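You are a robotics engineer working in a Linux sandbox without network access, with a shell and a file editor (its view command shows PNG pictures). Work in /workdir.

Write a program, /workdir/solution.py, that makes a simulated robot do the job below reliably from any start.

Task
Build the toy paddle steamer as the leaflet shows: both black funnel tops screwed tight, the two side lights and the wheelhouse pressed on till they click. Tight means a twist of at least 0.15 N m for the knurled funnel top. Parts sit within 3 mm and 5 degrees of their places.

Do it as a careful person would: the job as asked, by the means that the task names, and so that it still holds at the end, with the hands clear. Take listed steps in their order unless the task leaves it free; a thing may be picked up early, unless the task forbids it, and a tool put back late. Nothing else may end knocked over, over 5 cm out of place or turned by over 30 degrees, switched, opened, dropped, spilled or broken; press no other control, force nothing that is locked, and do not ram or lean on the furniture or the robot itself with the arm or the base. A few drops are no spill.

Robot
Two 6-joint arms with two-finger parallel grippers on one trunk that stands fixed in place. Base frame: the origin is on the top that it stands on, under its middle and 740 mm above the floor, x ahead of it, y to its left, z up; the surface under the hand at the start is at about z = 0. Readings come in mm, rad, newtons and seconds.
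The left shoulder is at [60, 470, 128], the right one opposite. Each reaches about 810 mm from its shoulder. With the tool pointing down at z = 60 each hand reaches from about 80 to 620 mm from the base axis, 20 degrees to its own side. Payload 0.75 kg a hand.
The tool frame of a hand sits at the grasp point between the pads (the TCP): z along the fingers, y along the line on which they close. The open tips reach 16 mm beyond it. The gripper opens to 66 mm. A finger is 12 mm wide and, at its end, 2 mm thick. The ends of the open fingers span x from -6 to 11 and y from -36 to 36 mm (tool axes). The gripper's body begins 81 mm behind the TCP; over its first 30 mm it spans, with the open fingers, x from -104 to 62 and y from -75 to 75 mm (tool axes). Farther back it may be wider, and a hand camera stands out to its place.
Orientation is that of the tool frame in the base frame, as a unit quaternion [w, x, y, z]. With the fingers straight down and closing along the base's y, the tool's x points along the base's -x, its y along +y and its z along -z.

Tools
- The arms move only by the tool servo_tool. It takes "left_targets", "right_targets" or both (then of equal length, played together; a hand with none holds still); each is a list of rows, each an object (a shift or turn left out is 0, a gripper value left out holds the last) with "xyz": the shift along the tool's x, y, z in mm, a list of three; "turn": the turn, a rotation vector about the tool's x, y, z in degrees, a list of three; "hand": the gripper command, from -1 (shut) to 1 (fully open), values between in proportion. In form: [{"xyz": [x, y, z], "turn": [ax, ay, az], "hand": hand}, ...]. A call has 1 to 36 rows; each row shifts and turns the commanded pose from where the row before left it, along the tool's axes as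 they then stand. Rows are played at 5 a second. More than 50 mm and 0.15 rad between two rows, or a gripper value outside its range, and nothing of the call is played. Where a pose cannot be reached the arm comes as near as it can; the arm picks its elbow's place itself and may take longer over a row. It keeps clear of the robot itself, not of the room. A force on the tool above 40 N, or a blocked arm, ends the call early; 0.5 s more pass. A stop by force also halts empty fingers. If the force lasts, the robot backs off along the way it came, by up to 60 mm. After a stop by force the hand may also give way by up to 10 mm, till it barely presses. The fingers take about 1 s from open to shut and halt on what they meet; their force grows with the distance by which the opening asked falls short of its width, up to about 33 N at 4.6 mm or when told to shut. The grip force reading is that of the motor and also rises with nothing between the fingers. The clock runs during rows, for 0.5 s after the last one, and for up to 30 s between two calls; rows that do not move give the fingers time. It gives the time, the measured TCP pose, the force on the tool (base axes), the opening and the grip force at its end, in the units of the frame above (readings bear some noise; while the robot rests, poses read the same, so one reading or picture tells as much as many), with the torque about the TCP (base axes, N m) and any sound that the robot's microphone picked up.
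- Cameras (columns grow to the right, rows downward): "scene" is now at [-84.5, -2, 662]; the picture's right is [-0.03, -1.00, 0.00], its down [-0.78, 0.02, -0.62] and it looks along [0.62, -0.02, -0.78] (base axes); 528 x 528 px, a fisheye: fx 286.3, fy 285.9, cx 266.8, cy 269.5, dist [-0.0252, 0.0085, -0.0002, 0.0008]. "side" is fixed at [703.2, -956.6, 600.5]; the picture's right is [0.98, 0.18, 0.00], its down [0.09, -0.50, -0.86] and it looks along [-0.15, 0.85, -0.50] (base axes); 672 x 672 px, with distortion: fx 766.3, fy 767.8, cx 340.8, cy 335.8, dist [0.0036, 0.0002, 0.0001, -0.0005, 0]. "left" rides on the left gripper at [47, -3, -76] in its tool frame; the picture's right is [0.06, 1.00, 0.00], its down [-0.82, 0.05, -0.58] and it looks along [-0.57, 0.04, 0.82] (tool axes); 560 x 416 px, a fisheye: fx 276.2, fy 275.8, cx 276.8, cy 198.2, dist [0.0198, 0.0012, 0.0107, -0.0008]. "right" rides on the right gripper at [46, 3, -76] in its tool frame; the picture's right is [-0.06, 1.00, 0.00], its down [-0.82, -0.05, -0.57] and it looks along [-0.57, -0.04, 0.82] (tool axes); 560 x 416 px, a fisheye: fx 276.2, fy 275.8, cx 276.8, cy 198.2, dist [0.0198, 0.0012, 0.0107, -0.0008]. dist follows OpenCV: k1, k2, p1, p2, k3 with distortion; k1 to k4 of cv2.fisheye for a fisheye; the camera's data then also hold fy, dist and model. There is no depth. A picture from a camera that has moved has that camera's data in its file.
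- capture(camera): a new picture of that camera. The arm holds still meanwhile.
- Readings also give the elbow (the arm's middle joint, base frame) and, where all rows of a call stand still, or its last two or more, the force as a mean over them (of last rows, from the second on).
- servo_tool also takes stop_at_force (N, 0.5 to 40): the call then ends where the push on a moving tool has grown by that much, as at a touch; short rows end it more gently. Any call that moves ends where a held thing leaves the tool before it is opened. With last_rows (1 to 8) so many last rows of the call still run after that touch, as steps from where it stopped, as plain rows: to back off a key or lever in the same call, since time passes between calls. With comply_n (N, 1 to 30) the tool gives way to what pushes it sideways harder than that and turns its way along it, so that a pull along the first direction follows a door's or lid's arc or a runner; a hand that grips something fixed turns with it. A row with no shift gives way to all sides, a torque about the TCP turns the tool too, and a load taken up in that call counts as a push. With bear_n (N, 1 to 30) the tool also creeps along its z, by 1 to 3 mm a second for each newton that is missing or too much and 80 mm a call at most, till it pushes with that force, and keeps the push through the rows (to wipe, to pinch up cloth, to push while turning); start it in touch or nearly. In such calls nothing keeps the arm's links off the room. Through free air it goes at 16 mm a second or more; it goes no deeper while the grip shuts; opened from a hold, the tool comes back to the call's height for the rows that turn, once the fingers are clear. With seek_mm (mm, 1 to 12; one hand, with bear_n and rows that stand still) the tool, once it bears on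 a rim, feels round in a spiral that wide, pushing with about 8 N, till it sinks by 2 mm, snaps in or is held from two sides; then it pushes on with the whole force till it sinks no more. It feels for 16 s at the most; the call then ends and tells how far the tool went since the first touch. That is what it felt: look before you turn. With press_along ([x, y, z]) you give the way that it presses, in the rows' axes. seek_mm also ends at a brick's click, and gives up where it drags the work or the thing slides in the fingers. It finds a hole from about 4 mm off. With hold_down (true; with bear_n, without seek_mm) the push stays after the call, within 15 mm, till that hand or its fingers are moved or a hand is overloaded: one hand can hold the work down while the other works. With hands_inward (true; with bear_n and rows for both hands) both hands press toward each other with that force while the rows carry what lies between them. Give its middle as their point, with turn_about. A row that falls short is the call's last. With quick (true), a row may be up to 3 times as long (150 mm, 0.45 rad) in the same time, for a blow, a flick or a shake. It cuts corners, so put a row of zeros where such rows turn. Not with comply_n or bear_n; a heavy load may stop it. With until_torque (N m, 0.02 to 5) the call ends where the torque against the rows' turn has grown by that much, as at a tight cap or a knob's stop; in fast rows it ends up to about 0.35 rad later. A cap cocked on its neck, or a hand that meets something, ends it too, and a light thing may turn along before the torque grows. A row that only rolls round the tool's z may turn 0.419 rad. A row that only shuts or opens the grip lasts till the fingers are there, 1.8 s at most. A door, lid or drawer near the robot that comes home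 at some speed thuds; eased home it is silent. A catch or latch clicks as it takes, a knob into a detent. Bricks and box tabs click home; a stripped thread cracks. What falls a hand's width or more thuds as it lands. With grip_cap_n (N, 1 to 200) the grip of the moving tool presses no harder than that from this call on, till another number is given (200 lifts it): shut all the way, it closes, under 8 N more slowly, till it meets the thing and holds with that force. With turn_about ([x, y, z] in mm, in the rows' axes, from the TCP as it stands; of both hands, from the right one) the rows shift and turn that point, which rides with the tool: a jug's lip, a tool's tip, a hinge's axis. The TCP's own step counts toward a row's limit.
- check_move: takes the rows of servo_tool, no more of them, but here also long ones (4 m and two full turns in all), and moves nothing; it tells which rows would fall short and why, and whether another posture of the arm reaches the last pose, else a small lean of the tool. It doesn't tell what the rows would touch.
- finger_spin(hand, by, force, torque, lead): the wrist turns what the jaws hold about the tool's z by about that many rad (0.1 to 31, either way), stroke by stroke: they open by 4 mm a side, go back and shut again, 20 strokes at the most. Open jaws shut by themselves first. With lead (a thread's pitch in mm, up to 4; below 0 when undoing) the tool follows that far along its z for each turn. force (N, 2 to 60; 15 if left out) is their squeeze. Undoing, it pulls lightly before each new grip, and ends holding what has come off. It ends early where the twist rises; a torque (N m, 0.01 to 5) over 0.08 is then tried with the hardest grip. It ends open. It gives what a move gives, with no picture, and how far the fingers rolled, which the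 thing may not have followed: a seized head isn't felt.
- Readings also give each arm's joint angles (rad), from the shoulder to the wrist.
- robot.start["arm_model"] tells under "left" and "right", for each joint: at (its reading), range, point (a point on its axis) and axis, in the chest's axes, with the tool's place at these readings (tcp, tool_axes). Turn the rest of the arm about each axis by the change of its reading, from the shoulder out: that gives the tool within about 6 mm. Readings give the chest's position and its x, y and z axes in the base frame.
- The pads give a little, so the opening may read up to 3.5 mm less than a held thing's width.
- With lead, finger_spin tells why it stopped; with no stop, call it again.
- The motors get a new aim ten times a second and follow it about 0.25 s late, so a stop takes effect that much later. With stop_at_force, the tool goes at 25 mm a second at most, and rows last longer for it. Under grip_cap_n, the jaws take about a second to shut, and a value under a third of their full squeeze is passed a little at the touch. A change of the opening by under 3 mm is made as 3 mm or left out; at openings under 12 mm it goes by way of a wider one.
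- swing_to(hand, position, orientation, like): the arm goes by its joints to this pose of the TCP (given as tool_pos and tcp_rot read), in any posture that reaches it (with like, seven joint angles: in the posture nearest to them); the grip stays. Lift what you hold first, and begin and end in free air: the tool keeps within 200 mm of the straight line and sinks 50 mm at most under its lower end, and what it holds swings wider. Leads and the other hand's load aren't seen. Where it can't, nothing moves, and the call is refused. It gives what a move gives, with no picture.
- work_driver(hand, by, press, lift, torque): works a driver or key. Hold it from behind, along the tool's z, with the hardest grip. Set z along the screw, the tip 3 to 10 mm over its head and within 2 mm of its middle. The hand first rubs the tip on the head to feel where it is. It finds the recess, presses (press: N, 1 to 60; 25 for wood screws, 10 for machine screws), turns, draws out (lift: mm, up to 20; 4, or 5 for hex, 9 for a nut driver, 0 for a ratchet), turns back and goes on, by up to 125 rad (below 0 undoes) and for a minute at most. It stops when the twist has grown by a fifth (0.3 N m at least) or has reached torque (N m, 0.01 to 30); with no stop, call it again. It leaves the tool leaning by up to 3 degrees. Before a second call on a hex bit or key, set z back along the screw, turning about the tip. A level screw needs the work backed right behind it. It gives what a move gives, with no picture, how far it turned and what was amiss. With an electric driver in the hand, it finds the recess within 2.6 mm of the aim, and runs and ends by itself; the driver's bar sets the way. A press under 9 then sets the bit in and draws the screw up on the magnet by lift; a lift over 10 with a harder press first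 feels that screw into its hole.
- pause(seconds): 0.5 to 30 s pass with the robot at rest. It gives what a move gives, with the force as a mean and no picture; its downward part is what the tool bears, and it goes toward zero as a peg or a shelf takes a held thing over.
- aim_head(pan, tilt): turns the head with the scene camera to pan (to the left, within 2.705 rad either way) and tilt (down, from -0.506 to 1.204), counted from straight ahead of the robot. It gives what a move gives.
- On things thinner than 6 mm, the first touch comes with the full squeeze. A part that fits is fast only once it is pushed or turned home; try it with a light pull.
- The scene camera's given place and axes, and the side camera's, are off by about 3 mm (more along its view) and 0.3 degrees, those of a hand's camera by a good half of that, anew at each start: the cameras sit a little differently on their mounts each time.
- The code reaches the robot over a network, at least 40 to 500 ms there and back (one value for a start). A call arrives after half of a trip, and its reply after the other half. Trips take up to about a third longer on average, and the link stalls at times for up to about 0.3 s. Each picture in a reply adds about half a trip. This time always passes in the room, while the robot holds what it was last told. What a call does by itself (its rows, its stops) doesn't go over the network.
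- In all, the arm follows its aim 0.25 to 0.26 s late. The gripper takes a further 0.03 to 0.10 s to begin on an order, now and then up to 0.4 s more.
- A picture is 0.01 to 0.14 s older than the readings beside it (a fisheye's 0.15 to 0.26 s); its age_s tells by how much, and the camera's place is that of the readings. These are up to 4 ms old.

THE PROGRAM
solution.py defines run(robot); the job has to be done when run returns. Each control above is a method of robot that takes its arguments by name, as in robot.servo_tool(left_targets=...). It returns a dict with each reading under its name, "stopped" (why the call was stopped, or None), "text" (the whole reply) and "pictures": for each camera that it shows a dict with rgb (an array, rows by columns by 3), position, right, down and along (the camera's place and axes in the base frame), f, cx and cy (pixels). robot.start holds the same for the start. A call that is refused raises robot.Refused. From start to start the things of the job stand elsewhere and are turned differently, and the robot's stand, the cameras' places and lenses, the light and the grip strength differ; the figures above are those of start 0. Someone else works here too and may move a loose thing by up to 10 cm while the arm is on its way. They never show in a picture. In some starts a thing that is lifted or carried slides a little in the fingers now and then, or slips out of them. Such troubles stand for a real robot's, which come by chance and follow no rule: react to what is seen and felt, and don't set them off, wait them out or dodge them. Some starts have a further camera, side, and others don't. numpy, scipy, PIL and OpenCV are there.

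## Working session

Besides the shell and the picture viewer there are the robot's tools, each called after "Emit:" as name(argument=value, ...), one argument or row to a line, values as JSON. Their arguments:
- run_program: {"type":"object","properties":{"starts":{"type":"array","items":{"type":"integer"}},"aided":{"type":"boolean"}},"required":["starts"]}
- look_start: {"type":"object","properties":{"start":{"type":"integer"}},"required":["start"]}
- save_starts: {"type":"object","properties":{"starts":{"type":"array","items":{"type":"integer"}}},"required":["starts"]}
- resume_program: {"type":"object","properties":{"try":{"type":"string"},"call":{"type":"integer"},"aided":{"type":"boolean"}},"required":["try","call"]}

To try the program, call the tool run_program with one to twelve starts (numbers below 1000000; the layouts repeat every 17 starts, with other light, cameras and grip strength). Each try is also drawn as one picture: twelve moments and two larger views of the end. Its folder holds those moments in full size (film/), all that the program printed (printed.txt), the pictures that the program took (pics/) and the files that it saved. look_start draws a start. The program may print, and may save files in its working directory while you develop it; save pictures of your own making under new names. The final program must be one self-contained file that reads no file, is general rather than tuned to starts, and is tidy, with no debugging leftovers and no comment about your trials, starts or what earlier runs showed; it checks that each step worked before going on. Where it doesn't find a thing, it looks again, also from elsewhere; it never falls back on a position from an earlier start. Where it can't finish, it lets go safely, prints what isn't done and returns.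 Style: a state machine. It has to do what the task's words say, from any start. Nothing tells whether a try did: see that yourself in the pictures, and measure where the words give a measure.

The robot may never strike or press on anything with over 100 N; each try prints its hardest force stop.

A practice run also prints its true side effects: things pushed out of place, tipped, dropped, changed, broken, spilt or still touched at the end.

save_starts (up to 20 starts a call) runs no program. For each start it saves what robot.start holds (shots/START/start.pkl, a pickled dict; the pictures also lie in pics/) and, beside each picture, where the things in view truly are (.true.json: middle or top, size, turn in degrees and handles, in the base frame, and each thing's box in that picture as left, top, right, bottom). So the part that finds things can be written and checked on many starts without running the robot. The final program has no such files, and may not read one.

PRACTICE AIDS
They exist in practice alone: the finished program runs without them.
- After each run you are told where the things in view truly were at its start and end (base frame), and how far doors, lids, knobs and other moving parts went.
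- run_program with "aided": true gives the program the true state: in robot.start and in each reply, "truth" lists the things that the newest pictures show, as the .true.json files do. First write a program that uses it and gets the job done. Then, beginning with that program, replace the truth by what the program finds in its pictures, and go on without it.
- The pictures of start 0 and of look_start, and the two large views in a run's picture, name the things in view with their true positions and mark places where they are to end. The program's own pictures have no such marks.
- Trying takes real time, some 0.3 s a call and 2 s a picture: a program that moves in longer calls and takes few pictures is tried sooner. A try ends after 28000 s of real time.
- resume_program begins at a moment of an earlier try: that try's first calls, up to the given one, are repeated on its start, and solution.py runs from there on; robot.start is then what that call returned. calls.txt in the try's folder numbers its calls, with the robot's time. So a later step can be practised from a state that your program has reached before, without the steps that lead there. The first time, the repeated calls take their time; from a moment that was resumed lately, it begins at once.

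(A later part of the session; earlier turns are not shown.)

Emit:
run_program(
  starts=[36,54,64,50,40,42,43,45,46,58,55,44],
)

```text
start 36: the program ran to its end; ended at 1117 s after 676 calls; force stops 0; side effects: none; picture: runs/027_start36/film.png
truly, at the start (base frame, mm): steamer hull middle [510.0, -86.0, 68.0], turned -8.0 degrees; toy boiler middle [542.0, -380.0, 25.0], turned 94.0 degrees; paddle wheel middle [637.0, -375.0, 27.0], turned 94.0 degrees; steamer deck middle [449.0, -501.0, 27.0], turned 96.0 degrees; steamer cabin middle [647.0, -506.0, 21.0], turned 94.0 degrees; cabin roof middle [552.0, -503.0, 21.0], turned 94.0 degrees; steamer funnel middle [353.0, 83.0, 20.0], turned 141.0 degrees; steamer funnel middle [437.0, 190.0, 24.0], turned 77.0 degrees; life ring middle [521.0, 251.0, 9.0], turned 163.0 degrees; flag mast middle [458.0, 257.0, 54.0], turned 90.0 degrees; toy captain middle [601.0, 190.0, 23.0], turned -131.0 degrees; toy sailor middle [581.0, 257.0, 23.0], turned 90.0 degrees; knurled funnel top middle [464.0, 118.0, 12.0], turned -141.0 degrees; knurled funnel top middle [657.0, 80.0, 8.0], turned -56.0 degrees; red side light middle [567.0, 125.0, 12.0], turned -172.0 degrees; green side light middle [533.0, 126.0, 12.0], turned 169.0 degrees
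truly, at the end (base frame, mm): steamer hull middle [316.0, 218.0, 68.0], turned 66.0 degrees; toy boiler middle [310.0, 205.0, 41.0], turned 141.0 degrees; paddle wheel middle [260.0, 87.0, 29.0], turned 66.0 degrees; steamer deck middle [326.0, 240.0, 48.0], turned 67.0 degrees; steamer cabin middle [320.0, 224.0, 59.0], turned 66.0 degrees; cabin roof middle [319.0, 224.0, 85.0], turned 66.0 degrees; steamer funnel middle [322.0, 230.0, 104.0], turned 138.0 degrees; steamer funnel middle [300.0, 178.0, 104.0], turned 93.0 degrees; life ring middle [538.0, 222.0, 9.0], turned 154.0 degrees; flag mast middle [476.0, 238.0, 54.0], turned 82.0 degrees; toy captain middle [608.0, 150.0, 23.0], turned -140.0 degrees; toy sailor middle [598.0, 220.0, 23.0], turned 82.0 degrees; knurled funnel top middle [299.0, 179.0, 132.0], turned 163.0 degrees; knurled funnel top middle [661.0, 31.0, 8.0], turned -46.0 degrees; red side light middle [296.0, 272.0, 46.0], turned -151.0 degrees; green side light middle [370.0, 240.0, 46.0], turned 128.0 degrees
setback 158 take green light the thing is not where it was
Not done: fore top, wheelhouse, sailor, captain, life ring, mast
t 1117 calls 676 pics 116 real 2831 left 6

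start 54: the program ran to its end; ended at 1227 s after 850 calls; force stops 0; side effects: none; picture: runs/027_start54/film.png
truly, at the start (base frame, mm): steamer hull middle [528.0, -37.0, 68.0], turned -169.0 degrees; toy boiler middle [547.0, -259.0, 25.0], turned 88.0 degrees; paddle wheel middle [642.0, -265.0, 27.0], turned 88.0 degrees; steamer deck middle [368.0, -374.0, 24.0], turned -129.0 degrees; steamer cabin middle [637.0, -396.0, 21.0], turned 88.0 degrees; cabin roof middle [552.0, -438.0, 22.0], turned 100.0 degrees; steamer funnel middle [441.0, 250.0, 24.0], turned 58.0 degrees; steamer funnel middle [342.0, 197.0, 20.0], turned 151.0 degrees; life ring middle [642.0, 357.0, 9.0], turned 90.0 degrees; flag mast middle [458.0, 357.0, 54.0], turned 90.0 degrees; toy captain middle [566.0, 219.0, 23.0], turned -103.0 degrees; toy sailor middle [533.0, 362.0, 23.0], turned -101.0 degrees; knurled funnel top middle [498.0, 215.0, 12.0], turned 131.0 degrees; knurled funnel top middle [519.0, 295.0, 12.0], turned 90.0 degrees; red side light middle [642.0, 233.0, 16.0], turned 90.0 degrees; green side light middle [592.0, 175.0, 8.0], turned -138.0 degrees
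truly, at the end (base frame, mm): steamer hull middle [313.0, 390.0, 68.0], turned 43.0 degrees; toy boiler middle [303.0, 380.0, 41.0], turned -147.0 degrees; paddle wheel middle [209.0, 292.0, 29.0], turned 43.0 degrees; steamer deck middle [331.0, 405.0, 48.0], turned 43.0 degrees; steamer cabin middle [318.0, 394.0, 59.0], turned 43.0 degrees; cabin roof middle [317.0, 394.0, 85.0], turned 43.0 degrees; steamer funnel middle [281.0, 360.0, 104.0], turned 57.0 degrees; steamer funnel middle [322.0, 399.0, 104.0], turned 168.0 degrees; life ring middle [406.0, 474.0, 47.0], turned 168.0 degrees; flag mast middle [405.0, 474.0, 92.0], turned 43.0 degrees; toy captain middle [382.0, 452.0, 61.0], turned -133.0 degrees; toy sailor middle [253.0, 332.0, 61.0], turned -32.0 degrees; knurled funnel top middle [323.0, 399.0, 132.0], turned -166.0 degrees; knurled funnel top middle [282.0, 361.0, 132.0], turned 70.0 degrees; red side light middle [317.0, 448.0, 46.0], turned 23.0 degrees; green side light middle [371.0, 389.0, 46.0], turned -86.0 degrees
t 1227 calls 850 pics 138 real 3191 left 0

start 64: the program ran to its end; ended at 1416 s after 921 calls; force stops 5, the hardest at 40 N; side effects: none; picture: runs/027_start64/film.png
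truly, at the start (base frame, mm): steamer hull middle [469.0, -45.0, 68.0], turned -99.0 degrees; toy boiler middle [546.0, -318.0, 25.0], turned 86.0 degrees; paddle wheel middle [640.0, -326.0, 27.0], turned 86.0 degrees; steamer deck middle [448.0, -399.0, 26.0], turned 86.0 degrees; steamer cabin middle [632.0, -458.0, 21.0], turned 86.0 degrees; cabin roof middle [538.0, -440.0, 21.0], turned 86.0 degrees; steamer funnel middle [453.0, 163.0, 24.0], turned 88.0 degrees; steamer funnel middle [458.0, 245.0, 24.0], turned 90.0 degrees; life ring middle [659.0, 249.0, 9.0], turned -59.0 degrees; flag mast middle [458.0, 307.0, 54.0], turned 90.0 degrees; toy captain middle [586.0, 125.0, 19.0], turned 64.0 degrees; toy sailor middle [620.0, 312.0, 23.0], turned 12.0 degrees; knurled funnel top middle [502.0, 165.0, 12.0], turned 106.0 degrees; knurled funnel top middle [519.0, 245.0, 12.0], turned 90.0 degrees; red side light middle [593.0, 176.0, 12.0], turned -109.0 degrees; green side light middle [588.0, 238.0, 12.0], turned 132.0 degrees
truly, at the end (base frame, mm): steamer hull middle [304.0, 365.0, 68.0], turned 18.0 degrees; toy boiler middle [290.0, 360.0, 41.0], turned 99.0 degrees; paddle wheel middle [168.0, 320.0, 29.0], turned 18.0 degrees; steamer deck middle [326.0, 372.0, 48.0], turned 18.0 degrees; steamer cabin middle [311.0, 367.0, 59.0], turned 17.0 degrees; cabin roof middle [310.0, 367.0, 85.0], turned 17.0 degrees; steamer funnel middle [263.0, 352.0, 104.0], turned 142.0 degrees; steamer funnel middle [317.0, 369.0, 104.0], turned 131.0 degrees; life ring middle [423.0, 402.0, 47.0], turned 95.0 degrees; flag mast middle [422.0, 402.0, 92.0], turned 17.0 degrees; toy captain middle [392.0, 393.0, 61.0], turned -29.0 degrees; toy sailor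 middle [224.0, 339.0, 61.0], turned 43.0 degrees; knurled funnel top middle [263.0, 352.0, 131.0], turned 142.0 degrees; knurled funnel top middle [317.0, 369.0, 131.0], turned 68.0 degrees; red side light middle [332.0, 416.0, 46.0], turned 117.0 degrees; green side light middle [357.0, 340.0, 47.0], turned -7.0 degrees
setback 412 tow aft funnel stopped in row 3 (left hand): the force on the tool passed its limit a
setback 427 tow aft funnel stopped in row 4 (left hand): the force on the tool passed its limit a
setback 441 tow aft funnel stopped in row 3 (left hand): the force on the tool passed its limit a
setback 453 tow aft funnel stopped in row 2 (left hand): the force on the tool passed its limit a
setback 502 tow fore funnel stopped in row 6 (left hand): the force on the tool passed its limit a
t 1416 calls 921 pics 136 real 3705 left 0

start 50: the program ran to its end; ended at 1760 s after 1000 calls; force stops 0; side effects: none; picture: runs/027_start50/film.png
truly, at the start (base frame, mm): steamer hull middle [562.0, -90.0, 68.0], turned -31.0 degrees; toy boiler middle [551.0, -374.0, 25.0], turned 84.0 degrees; paddle wheel middle [645.0, -385.0, 27.0], turned 84.0 degrees; steamer deck middle [401.0, -353.0, 26.0], turned 93.0 degrees; steamer cabin middle [632.0, -517.0, 21.0], turned 84.0 degrees; cabin roof middle [539.0, -496.0, 21.0], turned 84.0 degrees; steamer funnel middle [458.0, 133.0, 24.0], turned 90.0 degrees; steamer funnel middle [389.0, 118.0, 20.0], turned -147.0 degrees; life ring middle [642.0, 257.0, 9.0], turned 90.0 degrees; flag mast middle [458.0, 257.0, 54.0], turned 90.0 degrees; toy captain middle [494.0, 71.0, 19.0], turned 83.0 degrees; toy sailor middle [583.0, 114.0, 23.0], turned -97.0 degrees; knurled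 funnel top middle [530.0, 144.0, 12.0], turned 42.0 degrees; knurled funnel top middle [468.0, 191.0, 12.0], turned 165.0 degrees; red side light middle [637.0, 112.0, 12.0], turned 100.0 degrees; green side light middle [614.0, 193.0, 12.0], turned 70.0 degrees
truly, at the end (base frame, mm): steamer hull middle [297.0, 312.0, 68.0], turned 10.0 degrees; toy boiler middle [282.0, 310.0, 41.0], turned -117.0 degrees; paddle wheel middle [155.0, 290.0, 29.0], turned -170.0 degrees; steamer deck middle [320.0, 315.0, 48.0], turned 10.0 degrees; steamer cabin middle [303.0, 314.0, 59.0], turned 10.0 degrees; cabin roof middle [303.0, 313.0, 85.0], turned 10.0 degrees; steamer funnel middle [254.0, 305.0, 104.0], turned 102.0 degrees; steamer funnel middle [310.0, 314.0, 104.0], turned -130.0 degrees; life ring middle [420.0, 332.0, 47.0], turned 103.0 degrees; flag mast middle [420.0, 332.0, 92.0], turned 10.0 degrees; toy captain middle [389.0, 327.0, 61.0], turned 23.0 degrees; toy sailor middle [215.0, 298.0, 61.0], turned -36.0 degrees; knurled funnel top middle [254.0, 304.0, 131.0], turned 37.0 degrees; knurled funnel top middle [309.0, 314.0, 131.0], turned 114.0 degrees; red side light middle [331.0, 359.0, 46.0], turned -11.0 degrees; green side light middle [345.0, 280.0, 46.0], turned 18.0 degrees
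setback 62 take boiler the thing is not where it was
t 1759 calls 1000 pics 160 real 4359 left 0

start 40: the program ran to its end; ended at 1356 s after 877 calls; force stops 0; side effects: none; picture: runs/027_start40/film.png
truly, at the start (base frame, mm): steamer hull middle [492.0, -16.0, 68.0], turned 11.0 degrees; toy boiler middle [552.0, -280.0, 25.0], turned 86.0 degrees; paddle wheel middle [647.0, -288.0, 27.0], turned 86.0 degrees; steamer deck middle [444.0, -343.0, 27.0], turned -99.0 degrees; steamer cabin middle [638.0, -420.0, 21.0], turned 86.0 degrees; cabin roof middle [544.0, -403.0, 21.0], turned 86.0 degrees; steamer funnel middle [370.0, 184.0, 20.0], turned -175.0 degrees; steamer funnel middle [379.0, 254.0, 20.0], turned -125.0 degrees; life ring middle [595.0, 309.0, 9.0], turned -180.0 degrees; flag mast middle [458.0, 357.0, 54.0], turned 90.0 degrees; toy captain middle [500.0, 364.0, 23.0], turned -122.0 degrees; toy sailor middle [590.0, 210.0, 23.0], turned -167.0 degrees; knurled funnel top middle [519.0, 233.0, 12.0], turned 90.0 degrees; knurled funnel top middle [546.0, 174.0, 8.0], turned 29.0 degrees; red side light middle [587.0, 258.0, 12.0], turned -3.0 degrees; green side light middle [665.0, 236.0, 12.0], turned 86.0 degrees
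truly, at the end (base frame, mm): steamer hull middle [328.0, 351.0, 68.0], turned 72.0 degrees; toy boiler middle [324.0, 336.0, 41.0], turned 122.0 degrees; paddle wheel middle [282.0, 216.0, 29.0], turned 72.0 degrees; steamer deck middle [336.0, 373.0, 48.0], turned 72.0 degrees; steamer cabin middle [331.0, 357.0, 59.0], turned 72.0 degrees; cabin roof middle [331.0, 356.0, 85.0], turned 72.0 degrees; steamer funnel middle [315.0, 310.0, 104.0], turned -167.0 degrees; steamer funnel middle [333.0, 363.0, 104.0], turned -134.0 degrees; life ring middle [367.0, 469.0, 47.0], turned -87.0 degrees; flag mast middle [367.0, 469.0, 92.0], turned 71.0 degrees; toy captain middle [358.0, 440.0, 61.0], turned -27.0 degrees; toy sailor middle [302.0, 271.0, 61.0], turned -53.0 degrees; knurled funnel top middle [332.0, 363.0, 131.0], turned 114.0 degrees; knurled funnel top middle [315.0, 310.0, 132.0], turned 81.0 degrees; red side light middle [304.0, 403.0, 46.0], turned -30.0 degrees; green side light middle [380.0, 378.0, 46.0], turned 108.0 degrees
setback 258 insert deck stopped in row 10 (right hand): the held thing left the tool; the comm
t 1356 calls 877 pics 137 real 3498 left 0

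start 42: the program ran to its end; ended at 1737 s after 1078 calls; force stops 6, the hardest at 49 N; side effects: none; picture: runs/027_start42/film.png
truly, at the start (base frame, mm): steamer hull middle [509.0, 52.0, 68.0], turned 30.0 degrees; toy boiler middle [549.0, -220.0, 25.0], turned 85.0 degrees; paddle wheel middle [644.0, -231.0, 27.0], turned 85.0 degrees; steamer deck middle [379.0, -287.0, 26.0], turned 17.0 degrees; steamer cabin middle [631.0, -363.0, 21.0], turned 85.0 degrees; cabin roof middle [538.0, -343.0, 21.0], turned 85.0 degrees; steamer funnel middle [445.0, 316.0, 24.0], turned -95.0 degrees; steamer funnel middle [409.0, 212.0, 20.0], turned 30.0 degrees; life ring middle [622.0, 379.0, 9.0], turned -92.0 degrees; flag mast middle [458.0, 407.0, 54.0], turned 90.0 degrees; toy captain middle [603.0, 331.0, 23.0], turned -169.0 degrees; toy sailor middle [581.0, 407.0, 23.0], turned 90.0 degrees; knurled funnel top middle [544.0, 264.0, 12.0], turned 143.0 degrees; knurled funnel top middle [509.0, 330.0, 12.0], turned -120.0 degrees; red side light middle [666.0, 323.0, 12.0], turned 174.0 degrees; green side light middle [557.0, 353.0, 12.0], turned 96.0 degrees
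truly, at the end (base frame, mm): steamer hull middle [369.0, 109.0, 68.0], turned 90.0 degrees; toy boiler middle [369.0, 94.0, 41.0], turned -120.0 degrees; paddle wheel middle [370.0, -34.0, 29.0], turned 90.0 degrees; steamer deck middle [370.0, 133.0, 48.0], turned 90.0 degrees; steamer cabin middle [369.0, 116.0, 59.0], turned 90.0 degrees; cabin roof middle [368.0, 116.0, 85.0], turned 90.0 degrees; steamer funnel middle [368.0, 66.0, 104.0], turned -103.0 degrees; steamer funnel middle [369.0, 123.0, 104.0], turned 48.0 degrees; life ring middle [370.0, 234.0, 47.0], turned -78.0 degrees; flag mast middle [370.0, 233.0, 92.0], turned 91.0 degrees; toy captain middle [369.0, 203.0, 61.0], turned -84.0 degrees; toy sailor middle [369.0, 25.0, 61.0], turned -54.0 degrees; knurled funnel top middle [369.0, 66.0, 131.0], turned 95.0 degrees; knurled funnel top middle [369.0, 122.0, 131.0], turned -55.0 degrees; red side light middle [329.0, 151.0, 46.0], turned 151.0 degrees; green side light middle [409.0, 151.0, 46.0], turned 95.0 degrees
setback 198 set_down red light stopped in row 3 (left hand): the force on the tool passed its limit a
setback 210 set_down red light stopped in row 4 (left hand): the force on the tool passed its limit a
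setback 223 set_down red light stopped in row 3 (left hand): the force on the tool passed its limit a
setback 236 set_down red light stopped in row 3 (left hand): the force on the tool passed its limit a
setback 248 set_down red light stopped in row 4 (left hand): the force on the tool passed its limit a
setback 261 set_down red light stopped in row 4 (left hand): the force on the tool passed its limit a
setback 949 take captain the hand does not get to the thing
t 1737 calls 1078 pics 178 real 4519 left 0

start 43: the program ran to its end; ended at 1336 s after 836 calls; force stops 0; side effects: none; picture: runs/027_start43/film.png
truly, at the start (base frame, mm): steamer hull middle [493.0, 121.0, 68.0], turned -19.0 degrees; toy boiler middle [543.0, -171.0, 25.0], turned 88.0 degrees; paddle wheel middle [638.0, -176.0, 27.0], turned 88.0 degrees; steamer deck middle [378.0, -290.0, 24.0], turned 99.0 degrees; steamer cabin middle [634.0, -308.0, 21.0], turned 88.0 degrees; cabin roof middle [539.0, -294.0, 21.0], turned 88.0 degrees; steamer funnel middle [396.0, 271.0, 20.0], turned 64.0 degrees; steamer funnel middle [444.0, 418.0, 24.0], turned 113.0 degrees; life ring middle [642.0, 457.0, 9.0], turned 90.0 degrees; flag mast middle [458.0, 457.0, 54.0], turned 90.0 degrees; toy captain middle [581.0, 333.0, 23.0], turned 90.0 degrees; toy sailor middle [601.0, 443.0, 23.0], turned 163.0 degrees; knurled funnel top middle [615.0, 381.0, 12.0], turned 31.0 degrees; knurled funnel top middle [523.0, 353.0, 12.0], turned 159.0 degrees; red side light middle [575.0, 283.0, 8.0], turned -10.0 degrees; green side light middle [657.0, 282.0, 8.0], turned -93.0 degrees
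truly, at the end (base frame, mm): steamer hull middle [438.0, 155.0, 68.0], turned 49.0 degrees; toy boiler middle [429.0, 144.0, 41.0], turned 93.0 degrees; paddle wheel middle [346.0, 45.0, 29.0], turned 49.0 degrees; steamer deck middle [453.0, 171.0, 48.0], turned 49.0 degrees; steamer cabin middle [443.0, 159.0, 59.0], turned 49.0 degrees; cabin roof middle [443.0, 159.0, 85.0], turned 48.0 degrees; steamer funnel middle [447.0, 165.0, 104.0], turned 57.0 degrees; steamer funnel middle [410.0, 122.0, 104.0], turned 17.0 degrees; life ring middle [519.0, 247.0, 47.0], turned 106.0 degrees; flag mast middle [519.0, 248.0, 92.0], turned 50.0 degrees; toy captain middle [498.0, 225.0, 61.0], turned -21.0 degrees; toy sailor middle [383.0, 91.0, 61.0], turned -143.0 degrees; knurled funnel top middle [446.0, 164.0, 131.0], turned -13.0 degrees; knurled funnel top middle [410.0, 122.0, 131.0], turned 126.0 degrees; red side light middle [435.0, 212.0, 46.0], turned 10.0 degrees; green side light middle [496.0, 160.0, 46.0], turned -76.0 degrees
setback 683 take wheelhouse the thing is not where it was
t 1336 calls 836 pics 144 real 3304 left 0

start 45: the program ran to its end; ended at 1629 s after 968 calls; force stops 0; side effects: none; picture: runs/027_start45/film.png
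truly, at the start (base frame, mm): steamer hull middle [567.0, -39.0, 68.0], turned -25.0 degrees; toy boiler middle [545.0, -231.0, 25.0], turned 87.0 degrees; paddle wheel middle [640.0, -239.0, 27.0], turned 87.0 degrees; steamer deck middle [444.0, -307.0, 26.0], turned -91.0 degrees; steamer cabin middle [616.0, -375.0, 21.0], turned 73.0 degrees; cabin roof middle [538.0, -354.0, 21.0], turned 87.0 degrees; steamer funnel middle [439.0, 363.0, 24.0], turned 146.0 degrees; steamer funnel middle [380.0, 269.0, 20.0], turned 89.0 degrees; life ring middle [499.0, 398.0, 9.0], turned -76.0 degrees; flag mast middle [458.0, 407.0, 54.0], turned 90.0 degrees; toy captain middle [461.0, 295.0, 23.0], turned -113.0 degrees; toy sailor middle [610.0, 355.0, 23.0], turned 100.0 degrees; knurled funnel top middle [536.0, 226.0, 8.0], turned -57.0 degrees; knurled funnel top middle [511.0, 291.0, 12.0], turned 28.0 degrees; red side light middle [659.0, 289.0, 12.0], turned -14.0 degrees; green side light middle [629.0, 230.0, 8.0], turned 178.0 degrees
truly, at the end (base frame, mm): steamer hull middle [355.0, 205.0, 68.0], turned 88.0 degrees; toy boiler middle [354.0, 190.0, 41.0], turned 39.0 degrees; paddle wheel middle [352.0, 62.0, 29.0], turned 88.0 degrees; steamer deck middle [355.0, 228.0, 48.0], turned 88.0 degrees; steamer cabin middle [354.0, 210.0, 59.0], turned 88.0 degrees; cabin roof middle [356.0, 211.0, 85.0], turned 87.0 degrees; steamer funnel middle [353.0, 161.0, 104.0], turned 64.0 degrees; steamer funnel middle [355.0, 218.0, 104.0], turned -16.0 degrees; life ring middle [359.0, 329.0, 47.0], turned -66.0 degrees; flag mast middle [359.0, 329.0, 92.0], turned 89.0 degrees; toy captain middle [358.0, 298.0, 61.0], turned 164.0 degrees; toy sailor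 middle [351.0, 121.0, 61.0], turned 102.0 degrees; knurled funnel top middle [355.0, 218.0, 131.0], turned -17.0 degrees; knurled funnel top middle [353.0, 162.0, 131.0], turned -4.0 degrees; red side light middle [317.0, 248.0, 46.0], turned -19.0 degrees; green side light middle [396.0, 245.0, 46.0], turned 99.0 degrees
setback 67 take boiler the thing is not where it was
t 1628 calls 968 pics 165 real 4114 left 0

start 46: the program ran to its end; ended at 1755 s after 923 calls; force stops 0; side effects: none; picture: runs/027_start46/film.png
truly, at the start (base frame, mm): steamer hull middle [550.0, -28.0, 68.0], turned -112.0 degrees; toy boiler middle [540.0, -272.0, 25.0], turned 91.0 degrees; paddle wheel middle [635.0, -272.0, 27.0], turned 91.0 degrees; steamer deck middle [375.0, -358.0, 25.0], turned 148.0 degrees; steamer cabin middle [639.0, -404.0, 21.0], turned 91.0 degrees; cabin roof middle [546.0, -431.0, 20.0], turned -95.0 degrees; steamer funnel middle [324.0, 236.0, 20.0], turned 100.0 degrees; steamer funnel middle [459.0, 168.0, 20.0], turned -1.0 degrees; life ring middle [621.0, 175.0, 5.0], turned -164.0 degrees; flag mast middle [440.0, 361.0, 54.0], turned 90.0 degrees; toy captain middle [569.0, 306.0, 23.0], turned -55.0 degrees; toy sailor middle [520.0, 189.0, 19.0], turned 3.0 degrees; knurled funnel top middle [590.0, 245.0, 12.0], turned 56.0 degrees; knurled funnel top middle [613.0, 361.0, 12.0], turned 168.0 degrees; red side light middle [542.0, 229.0, 12.0], turned 33.0 degrees; green side light middle [624.0, 299.0, 16.0], turned 90.0 degrees
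truly, at the end (base frame, mm): steamer hull middle [350.0, 141.0, 68.0], turned 101.0 degrees; toy boiler middle [353.0, 127.0, 41.0], turned -78.0 degrees; paddle wheel middle [377.0, 0.0, 29.0], turned 101.0 degrees; steamer deck middle [345.0, 164.0, 48.0], turned 100.0 degrees; steamer cabin middle [348.0, 147.0, 59.0], turned 101.0 degrees; cabin roof middle [349.0, 148.0, 85.0], turned 101.0 degrees; steamer funnel middle [348.0, 153.0, 104.0], turned 96.0 degrees; steamer funnel middle [358.0, 98.0, 104.0], turned -48.0 degrees; life ring middle [327.0, 264.0, 47.0], turned -155.0 degrees; flag mast middle [327.0, 264.0, 92.0], turned 101.0 degrees; toy captain middle [332.0, 233.0, 61.0], turned -120.0 degrees; toy sailor middle [364.0, 59.0, 61.0], turned 16.0 degrees; knurled funnel top middle [358.0, 99.0, 131.0], turned 15.0 degrees; knurled funnel top middle [348.0, 154.0, 131.0], turned 136.0 degrees; red side light middle [303.0, 175.0, 46.0], turned -143.0 degrees; green side light middle [381.0, 190.0, 46.0], turned 51.0 degrees
setback 390 take cabin the thing is not where it was
t 1755 calls 923 pics 145 real 4332 left 0

start 58: the program ran to its end; ended at 1307 s after 892 calls; force stops 0; side effects: none; picture: runs/027_start58/film.png
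truly, at the start (base frame, mm): steamer hull middle [485.0, -34.0, 68.0], turned 86.0 degrees; toy boiler middle [537.0, -270.0, 25.0], turned 90.0 degrees; paddle wheel middle [632.0, -272.0, 27.0], turned 90.0 degrees; steamer deck middle [422.0, -356.0, 27.0], turned 68.0 degrees; steamer cabin middle [632.0, -404.0, 21.0], turned 90.0 degrees; cabin roof middle [537.0, -393.0, 21.0], turned 90.0 degrees; steamer funnel middle [453.0, 265.0, 24.0], turned -108.0 degrees; steamer funnel middle [368.0, 191.0, 20.0], turned 159.0 degrees; life ring middle [524.0, 177.0, 5.0], turned -20.0 degrees; flag mast middle [458.0, 357.0, 54.0], turned 90.0 degrees; toy captain middle [667.0, 359.0, 23.0], turned -148.0 degrees; toy sailor middle [585.0, 333.0, 23.0], turned 5.0 degrees; knurled funnel top middle [519.0, 233.0, 12.0], turned 90.0 degrees; knurled funnel top middle [633.0, 243.0, 12.0], turned 86.0 degrees; red side light middle [578.0, 291.0, 12.0], turned 47.0 degrees; green side light middle [524.0, 278.0, 12.0], turned -1.0 degrees
truly, at the end (base frame, mm): steamer hull middle [339.0, 323.0, 68.0], turned -74.0 degrees; toy boiler middle [334.0, 338.0, 41.0], turned -27.0 degrees; paddle wheel middle [297.0, 460.0, 29.0], turned -74.0 degrees; steamer deck middle [346.0, 301.0, 48.0], turned -74.0 degrees; steamer cabin middle [341.0, 318.0, 59.0], turned -74.0 degrees; cabin roof middle [340.0, 318.0, 85.0], turned -74.0 degrees; steamer funnel middle [327.0, 364.0, 104.0], turned -27.0 degrees; steamer funnel middle [344.0, 311.0, 104.0], turned -67.0 degrees; life ring middle [374.0, 204.0, 47.0], turned 10.0 degrees; flag mast middle [374.0, 204.0, 92.0], turned -74.0 degrees; toy captain middle [365.0, 233.0, 61.0], turned -51.0 degrees; toy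 sailor middle [315.0, 403.0, 61.0], turned -46.0 degrees; knurled funnel top middle [328.0, 365.0, 131.0], turned 28.0 degrees; knurled funnel top middle [343.0, 311.0, 131.0], turned -92.0 degrees; red side light middle [389.0, 294.0, 46.0], turned -151.0 degrees; green side light middle [312.0, 272.0, 46.0], turned -109.0 degrees
setback 524 wind_back aft top the top is not between the fingers
t 1307 calls 892 pics 147 real 3676 left 0

start 55: the program ran to its end; ended at 1079 s after 518 calls; force stops 0; side effects: none; picture: runs/027_start55/film.png
truly, at the start (base frame, mm): steamer hull middle [530.0, -45.0, 68.0], turned -43.0 degrees; toy boiler middle [537.0, -270.0, 25.0], turned 90.0 degrees; paddle wheel middle [632.0, -272.0, 27.0], turned 90.0 degrees; steamer deck middle [373.0, -397.0, 23.0], turned 100.0 degrees; steamer cabin middle [632.0, -404.0, 21.0], turned 90.0 degrees; cabin roof middle [537.0, -393.0, 21.0], turned 90.0 degrees; steamer funnel middle [355.0, 210.0, 20.0], turned 153.0 degrees; steamer funnel middle [458.0, 223.0, 24.0], turned -18.0 degrees; life ring middle [642.0, 357.0, 9.0], turned 90.0 degrees; flag mast middle [458.0, 357.0, 54.0], turned 90.0 degrees; toy captain middle [571.0, 286.0, 23.0], turned -130.0 degrees; toy sailor middle [580.0, 178.0, 19.0], turned 154.0 degrees; knurled funnel top middle [508.0, 248.0, 12.0], turned 57.0 degrees; knurled funnel top middle [620.0, 310.0, 12.0], turned 171.0 degrees; red side light middle [504.0, 185.0, 8.0], turned -171.0 degrees; green side light middle [612.0, 271.0, 12.0], turned -95.0 degrees
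truly, at the end (base frame, mm): steamer hull middle [335.0, 374.0, 68.0], turned 51.0 degrees; toy boiler middle [326.0, 362.0, 41.0], turned -134.0 degrees; paddle wheel middle [245.0, 263.0, 29.0], turned 51.0 degrees; steamer deck middle [349.0, 392.0, 48.0], turned 51.0 degrees; steamer cabin middle [339.0, 380.0, 59.0], turned 51.0 degrees; cabin roof middle [338.0, 380.0, 85.0], turned 51.0 degrees; steamer funnel middle [355.0, 210.0, 20.0], turned 153.0 degrees; steamer funnel middle [478.0, 193.0, 24.0], turned -9.0 degrees; life ring middle [655.0, 339.0, 9.0], turned 94.0 degrees; flag mast middle [472.0, 329.0, 54.0], turned 95.0 degrees; toy captain middle [589.0, 263.0, 23.0], turned -127.0 degrees; toy sailor middle [585.0, 155.0, 19.0], turned 152.0 degrees; knurled funnel top middle [529.0, 221.0, 12.0], turned 60.0 degrees; knurled funnel top middle [637.0, 291.0, 12.0], turned 174.0 degrees; red side light middle [330.0, 432.0, 46.0], turned -89.0 degrees; green side light middle [392.0, 382.0, 46.0], turned 30.0 degrees
setback 186 take red light the fingers did not close on the thing
setback 201 take red light the fingers did not close on the thing
setback 204 recover red light stopped in row 4 (left hand): the held thing left the tool; the comman
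setback 233 take red light the hand does not get to the thing
setback 249 take red light the hand does not get to the thing
setback 495 take aft funnel the thing is not where it was
setback 501 take aft funnel the thing is not where it was
The aft funnel is stuck on its tray.
Not done: aft funnel, fore funnel, aft top, fore top, wheelhouse, sailor, captain, life ring, mast
t 1078 calls 518 pics 91 real 2689 left 9

start 44: the program ran to its end; ended at 1504 s after 900 calls; force stops 0; side effects: none; picture: runs/027_start44/film.png
truly, at the start (base frame, mm): steamer hull middle [526.0, -34.0, 68.0], turned 108.0 degrees; toy boiler middle [531.0, -280.0, 25.0], turned 90.0 degrees; paddle wheel middle [626.0, -282.0, 27.0], turned 90.0 degrees; steamer deck middle [368.0, -380.0, 26.0], turned -46.0 degrees; steamer cabin middle [625.0, -414.0, 21.0], turned 90.0 degrees; cabin roof middle [530.0, -403.0, 21.0], turned 90.0 degrees; steamer funnel middle [378.0, 168.0, 20.0], turned -16.0 degrees; steamer funnel middle [446.0, 315.0, 24.0], turned -40.0 degrees; life ring middle [610.0, 223.0, 9.0], turned 134.0 degrees; flag mast middle [458.0, 357.0, 54.0], turned 90.0 degrees; toy captain middle [547.0, 175.0, 19.0], turned -40.0 degrees; toy sailor middle [504.0, 336.0, 23.0], turned -6.0 degrees; knurled funnel top middle [519.0, 233.0, 12.0], turned 90.0 degrees; knurled funnel top middle [469.0, 250.0, 12.0], turned 62.0 degrees; red side light middle [544.0, 351.0, 12.0], turned 126.0 degrees; green side light middle [519.0, 279.0, 12.0], turned 114.0 degrees
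truly, at the end (base frame, mm): steamer hull middle [301.0, 358.0, 68.0], turned -77.0 degrees; toy boiler middle [297.0, 373.0, 41.0], turned -21.0 degrees; paddle wheel middle [270.0, 497.0, 29.0], turned -77.0 degrees; steamer deck middle [305.0, 335.0, 48.0], turned -77.0 degrees; steamer cabin middle [302.0, 352.0, 59.0], turned -77.0 degrees; cabin roof middle [302.0, 351.0, 85.0], turned -77.0 degrees; steamer funnel middle [304.0, 345.0, 104.0], turned 49.0 degrees; steamer funnel middle [291.0, 400.0, 104.0], turned -131.0 degrees; life ring middle [328.0, 237.0, 47.0], turned -18.0 degrees; flag mast middle [328.0, 236.0, 92.0], turned -77.0 degrees; toy captain middle [321.0, 268.0, 61.0], turned 171.0 degrees; toy sailor middle [281.0, 440.0, 61.0], turned 96.0 degrees; knurled funnel top middle [291.0, 400.0, 131.0], turned 88.0 degrees; knurled funnel top middle [304.0, 346.0, 131.0], turned 28.0 degrees; red side light middle [349.0, 327.0, 46.0], turned -135.0 degrees; green side light middle [272.0, 308.0, 46.0], turned -97.0 degrees
setback 213 take red light the thing is not where it was
t 1504 calls 900 pics 144 real 3898 left 0
```

```bash
cd /workdir/w; cat lg.sh; grep -n "^\[[0-9]* [0-9]*\] [A-Z]" ../runs/027_start36/dev.txt | tail -50 | cut -c1-150
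```

```text
#!/bin/bash
# lg.sh RUN from to [all]
f=/workdir/runs/$1/dev.txt
if [ "$4" = all ]; then awk -F'[][ ]' -v a=$2 -v b=$3 '$2>=a && $2<=b' $f | cut -c1-${5:-170}
else awk -F'[][ ]' -v a=$2 -v b=$3 '$2>=a && $2<=b' $f | grep -v "   slide\|   travel\|   fingers\|   roll\|   push\|settled" | cut -c1-${4:-170}; fi
504:[468 779] CHOOSE fore funnel try 0.0 h -83.7 [321.4 202.8  69.4]
505:[468 779] INSPECT fore funnel try 1.0 h -83.7 [321.4 202.8  69.4]
509:[471 782] TAKE fore funnel try 1.0 h -83.7 [321.4 202.8  69.3]
519:[482 793] INSERT fore funnel try 1.0 h -62.1 [321.3 202.7  69.4]
541:[501 815] RELEASE fore funnel try 1.0 h 2.9 [321.3 202.9  69.4]
544:[503 818] VERIFY fore funnel try 1.0 h 0.0 [321.3 202.9  69.4]
547:[505 820] CHOOSE aft top try 0.0 h -119.3 [322.2 202.3  69.2]
548:[505 820] INSPECT aft top try 1.0 h -119.3 [322.2 202.3  69.2]
552:[508 823] TAKE aft top try 1.0 h -119.3 [322.3 202.3  69.2]
564:[521 837] INSERT aft top try 1.0 h -97.4 [324.7 202.3  68.1]
579:[537 854] START_THREAD aft top try 1.0 h 7.1 [322.6 202.2  68.9]
582:[539 857] WIND_BACK aft top try 1.0 h 5.9 [322.6 202.2  68.9]
592:[548 867] SCREW aft top try 1.0 h 6.1 [321.2 204.7  69.1]
598:[553 873] WIND_BACK aft top try 1.0 h 4.4 [321.2 204.7  69.1]
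607:[562 884] SCREW aft top try 1.0 h 4.1 [318.8 205.9  67.9]
613:[567 891] WIND_BACK aft top try 1.0 h 2.4 [318.8 205.9  67.9]
621:[574 900] SCREW aft top try 1.0 h 2.3 [316.5 206.1  66.9]
633:[585 911] WIND_BACK aft top try 1.0 h 0.6 [316.5 206.1  66.9]
641:[594 922] SCREW aft top try 1.0 h 0.7 [316.2 206.7  66.7]
657:[609 934] TIGHTEN aft top try 1.0 h -0.4 [316.2 206.7  66.7]
664:[615 939] RELEASE aft top try 1.0 h -0.4 [316.2 206.7  66.7]
667:[617 942] VERIFY aft top try 1.0 h 0.0 [316.2 206.7  66.7]
669:[619 943] CHOOSE fore top try 0.0 h -124.1 [316.3 206.6  66.3]
670:[619 943] INSPECT fore top try 1.0 h -124.1 [316.3 206.6  66.3]
674:[622 948] CHOOSE fore top try 1.0 h -124.0 [316.3 206.5  66.3]
675:[622 948] INSPECT fore top try 2.0 h -124.0 [316.3 206.5  66.3]
679:[625 960] RAKE fore top try 2.0 h -124.0 [316.3 206.6  66.3]
688:[633 981] CHOOSE fore top try 2.0 h -123.9 [316.3 206.6  66.3]
689:[633 981] INSPECT fore top try 3.0 h -123.9 [316.3 206.6  66.3]
693:[636 985] CHOOSE fore top try 3.0 h -123.9 [316.4 206.9  66.4]
694:[636 985] INSPECT fore top try 4.0 h -123.9 [316.4 206.9  66.4]
698:[639 997] RAKE fore top try 4.0 h -124.4 [316.5 206.9  66.4]
707:[647 1019] CHOOSE fore top try 4.0 h -124.4 [316.5 206.9  66.4]
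708:[647 1019] INSPECT fore top try 5.0 h -124.4 [316.5 206.9  66.4]
712:[650 1023] CHOOSE fore top try 5.0 h -124.4 [316.6 207.1  66.4]
713:[650 1023] INSPECT fore top try 6.0 h -124.4 [316.6 207.1  66.4]
717:[653 1036] RAKE fore top try 6.0 h -124.6 [316.6 207.1  66.4]
727:[663 1059] CHOOSE fore top try 6.0 h -124.6 [316.5 207.1  66.4]
728:[663 1059] INSPECT fore top try 7.0 h -124.6 [316.5 207.1  66.4]
732:[666 1064] CHOOSE fore top try 7.0 h -124.6 [316.3 207.   66.4]
733:[666 1064] INSPECT fore top try 8.0 h -124.6 [316.3 207.   66.4]
737:[669 1079] RAKE fore top try 8.0 h -124.9 [316.2 207.   66.4]
738:[669 1079] CHOOSE fore top try 8.0 h -124.9 [316.2 207.   66.4]
739:[669 1079] INSPECT fore top try 9.0 h -124.9 [316.2 207.   66.4]
743:[672 1094] CHOOSE fore top try 9.0 h -124.9 [316.2 207.   66.4]
744:[672 1094] INSPECT fore top try 10.0 h -124.9 [316.2 207.   66.4]
748:[675 1106] RAKE fore top try 10.0 h -124.8 [316.2 207.   66.4]
749:[675 1106] CHOOSE fore top try 10.0 h -124.8 [316.2 207.   66.4]
750:[675 1106] FINISH fore top try 10.0 h -124.8 [316.2 207.   66.4]
752:[676 1117] END [('boiler', array([ 0.1,  0.5, -0.5]), 0.1), ('paddle wheel', array([ 0.8,  0.4, -0.4]), 0.1), ('green light', array([-0. , -0. ,  
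```

View /workdir/runs/027_start36/film.png

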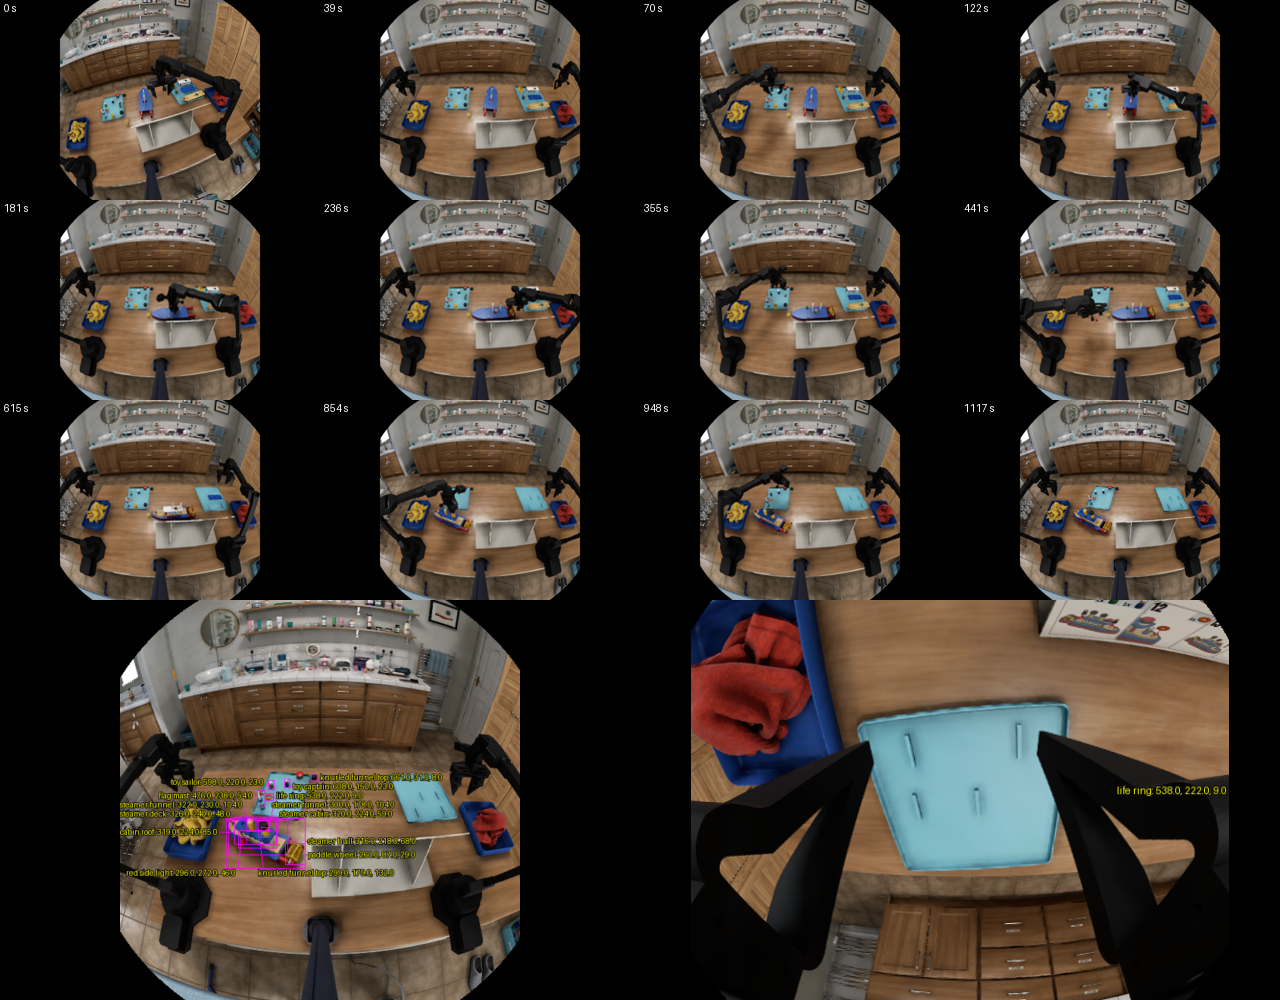

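```bash
cd /workdir/w; ./lg.sh 027_start36 619 676 all 200
```

```text
[619 943]   look v103 left hull:0.62 paddlew:0.62 afttop:0.65 aftfunn:0.05! forefun:0.90 smalltr:0.67
[619 943] CHOOSE fore top try 0.0 h -124.1 [316.3 206.6  66.3]
[619 943] INSPECT fore top try 1.0 h -124.1 [316.3 206.6  66.3]
[620 947]     travel l 13 at [595. 127. 119.] q [-56  62 113  -4  78  -2] off [-0.8  2.4  2.7] bias [-3 -6  2 -4  0 -6]
[622 948]   look v104 left wheelho:0.62 foretop:0.87 smalltr:0.62
[622 948]   plan None 7.5s
[622 948] CHOOSE fore top try 1.0 h -124.0 [316.3 206.5  66.3]
[622 948] INSPECT fore top try 2.0 h -124.0 [316.3 206.5  66.3]
[623 959]     travel l 7 at [564.  69. 104.] q [ -84   80   92   70  106 -126] off [-3.5 -1.6  1.2] bias [-2 -2 -4 -3  3 -3]
[625 960]   look v105 left captain:0.69 wheelho:0.64 sailor:0.73 foretop:0.86 smalltr:0.51
[625 960]   plan None 7.0s
[625 960] RAKE fore top try 2.0 h -124.0 [316.3 206.6  66.3]
[626 970]     travel l 9 at [657. 109.  70.] q [-53  84  97  -8  56   3] off [4.  0.9 6.2] bias [-4 -2  3 -2 -1 -2]
[628 971]   look v106 left wheelho:0.50 foretop:0.84 smalltr:0.73
[629 973]     fingers 0.0 -> 0.0
[630 974]     slide l by [ -3.7  -1.5 -30.9] off [ 0.6 -0.3 -3.6] ang 8 F [ 2.  -1.4  4. ]
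[630 974]     settled 1.2 in 1 off [ 0.6 -0.3 -3.6] ang 8
[631 976]     slide l by [-0.6  0.3 -7.4] off [ 0.1 -0.8 -0.4] ang 3 F [ 1.3 -0.4  3.1] touch
[632 979]     slide l by [  9.  -50.6   0.4] off [3.4 2.2 0.9] ang 6 F [-18.2  13.9   3.4] touch
[633 981]     slide l by [-0. -0. 35.] off [ 0.1 -1.5  2.9] ang 4 F [ 1.3 -0.7 -5.1] touch
[633 981] CHOOSE fore top try 2.0 h -123.9 [316.3 206.6  66.3]
[633 981] INSPECT fore top try 3.0 h -123.9 [316.3 206.6  66.3]
[634 984]     travel l 10 at [643. 146. 108.] q [-32  91  71 -74 112 114] off [1.8 2.1 5.1] bias [-4 -4  6 -5 -2 -1]
[636 985]   look v107 left wheelho:0.58 foretop:0.96 smalltr:0.34 bigtray:0.65
[636 985]   plan None 7.2s
[636 985] CHOOSE fore top try 3.0 h -123.9 [316.4 206.9  66.4]
[636 985] INSPECT fore top try 4.0 h -123.9 [316.4 206.9  66.4]
[637 996]     travel l 10 at [557.  62. 144.] q [-76  69  92  29 100 -61] off [-2.5 -4.2 -5. ] bias [-3 -6  6 -3  0 -2]
[639 997]   look v108 left wheelho:0.61 captain:0.00! foretop:0.80 smalltr:0.14! bigtray:0.72
[639 997]   plan None 7.5s
[639 997] RAKE fore top try 4.0 h -124.4 [316.5 206.9  66.4]
[640 1008]     travel l 6 at [670.  57.  63.] q [-58 112  44  -7  82   3] off [ 0.6  1.4 -0.3] bias [-3 -9 13 -4 -6 -1]
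[642 1009]   look v109 left wheelho:0.54 foretop:0.68
[643 1010]     fingers 0.0 -> 0.0
[644 1012]     slide l by [ -1.3   0.2 -23.2] off [ 0.1 -0.6  2. ] ang 3 F [ 3.  -2.1  3.1]
[644 1012]     settled 1.2 in 1 off [ 0.1 -0.6  2. ] ang 3
[645 1013]     slide l by [ -0.1   0.6 -13. ] off [ 0.6 -1.   4.6] ang 8 F [-13.5   9.5   7.2] touch
[646 1017]     slide l by [-40.7 -32.6  -4.6] off [2.1 2.  4.8] ang 10 F [ 18.2 -12.3  -2.2] touch
[647 1019]     slide l by [-0. -0. 35.] off [-0.6 -0.6  1.1] ang 3 F [ 7.4 -4.7 -4.3] touch
[647 1019] CHOOSE fore top try 4.0 h -124.4 [316.5 206.9  66.4]
[647 1019] INSPECT fore top try 5.0 h -124.4 [316.5 206.9  66.4]
[648 1022]     travel l 9 at [509.  11. 125.] q [ -97   80   86   68  113 -122] off [-2.1 -3.1 -5.3] bias [-2 -9 11  0 -2 -3]
[650 1023]   look v110 left wheelho:0.61 foretop:0.95 captain:0.70 sailor:0.00! smalltr:0.22! bigtray:0.67
[650 1023]   plan None 7.9s
[650 1023] CHOOSE fore top try 5.0 h -124.4 [316.6 207.1  66.4]
[650 1023] INSPECT fore top try 6.0 h -124.4 [316.6 207.1  66.4]
[651 1035]     travel l 10 at [574.  99. 146.] q [-53  65 100 -37  98  59] off [ 2.5  3.7 -2.3] bias [ -3 -10  11  -4  -2   0]
[653 1036]   look v111 left wheelho:0.62 foretop:0.95 bigtray:0.71 smalltr:0.21!
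[653 1036]   plan None 8.1s
[653 1036] RAKE fore top try 6.0 h -124.6 [316.6 207.1  66.4]
[654 1047]     travel l 7 at [602.  -0.  57.] q [-71  97  76   1  65  -8] off [-1.2  1.7  0.8] bias [-4 -7  8 -3 -3 -2]
[656 1048]   look v112 left foretop:0.78 wheelho:0.52
[657 1050]     fingers 0.0 -> 0.0
[658 1051]     slide l by [  0.7  -1.7 -28.6] off [-1.3 -0.4 -1.6] ang 10 F [ 2.5 -1.4  4.2]
[660 1053]     slide l by [ 0.6 -0.8  5.2] off [-1.   0.5 -3.4] ang 9 F [ 7.  -7.4 -5.3]
[660 1053]     settled 1.2 in 3 off [-1.   0.5 -3.4] ang 9
[661 1054]     slide l by [ 1.  -0.5 -7.6] off [ 0.3  1.6 -2.2] ang 6 F [-9.5  7.8  6.3] touch
[662 1057]     slide l by [39.7 32.   2.2] off [2.2 0.9 1.2] ang 7 F [-19.7  12.3   1.9] touch
[663 1059]     slide l by [-0. -0. 35.] off [ 2.9 -1.   3.1] ang 7 F [-1.6  0.8 -4.7] touch
[663 1059] CHOOSE fore top try 6.0 h -124.6 [316.5 207.1  66.4]
[663 1059] INSPECT fore top try 7.0 h -124.6 [316.5 207.1  66.4]
[664 1063]     travel l 13 at [625. 131.  93.] q [ -32   85   97 -102   99  144] off [ 1.5 -1.8  6.8] bias [ -1  -8  12 -10  -7   0]
[666 1064]   look v113 left wheelho:0.62 foretop:0.92 smalltr:0.32 bigtray:0.75
[666 1064]   plan None 7.2s
[666 1064] CHOOSE fore top try 7.0 h -124.6 [316.3 207.   66.4]
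[666 1064] INSPECT fore top try 8.0 h -124.6 [316.3 207.   66.4]
[667 1078]     travel l 23 at [559.  31.  83.] q [ -92   90   88   91  101 -142] off [ 1.   2.7 -3.3] bias [-3 -8  9 -6 -5 -1]
[669 1079]   look v114 left captain:0.61 wheelho:0.58 foretop:0.85 sailor:0.00! smalltr:0.17!
[669 1079]   plan None 8.1s
[669 1079] RAKE fore top try 8.0 h -124.9 [316.2 207.   66.4]
[669 1079] CHOOSE fore top try 8.0 h -124.9 [316.2 207.   66.4]
[669 1079] INSPECT fore top try 9.0 h -124.9 [316.2 207.   66.4]
[670 1093]     travel l 21 at [635. 154. 135.] q [-31  87  70 -74 120 113] off [-0.5  0.2  4.2] bias [-3 -7 12 -8 -8  1]
[672 1094]   look v115 left wheelho:0.59 foretop:0.93 smalltr:0.35 bigtray:0.76
[672 1094]   plan None 7.2s
[672 1094] CHOOSE fore top try 9.0 h -124.9 [316.2 207.   66.4]
[672 1094] INSPECT fore top try 10.0 h -124.9 [316.2 207.   66.4]
[673 1105]     travel l 7 at [588.  88. 100.] q [-62  63 126  -4  49  -1] off [-2.  -1.9 -2.1] bias [-2 -7 10 -5 -6 -2]
[675 1106]   look v116 left wheelho:0.59 captain:0.66 foretop:0.77 smalltr:0.31!
[675 1106]   plan None 7.6s
[675 1106] RAKE fore top try 10.0 h -124.8 [316.2 207.   66.4]
[675 1106] CHOOSE fore top try 10.0 h -124.8 [316.2 207.   66.4]
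[675 1106] FINISH fore top try 10.0 h -124.8 [316.2 207.   66.4]
[676 1117]     travel l 12 at [367. 474. 237.] q [ -1 -20 176   0 157  -1] off [ 0.9 -1.6 -1.2] bias [ 0 -6  8 -6 -3  0]
[676 1117] END [('boiler', array([ 0.1,  0.5, -0.5]), 0.1), ('paddle wheel', array([ 0.8,  0.4, -0.4]), 0.1), ('green light', array([-0. , -0. ,  0.2]), 0.0), ('red light', array([-0.2,  0.1,  0.1]), 
```

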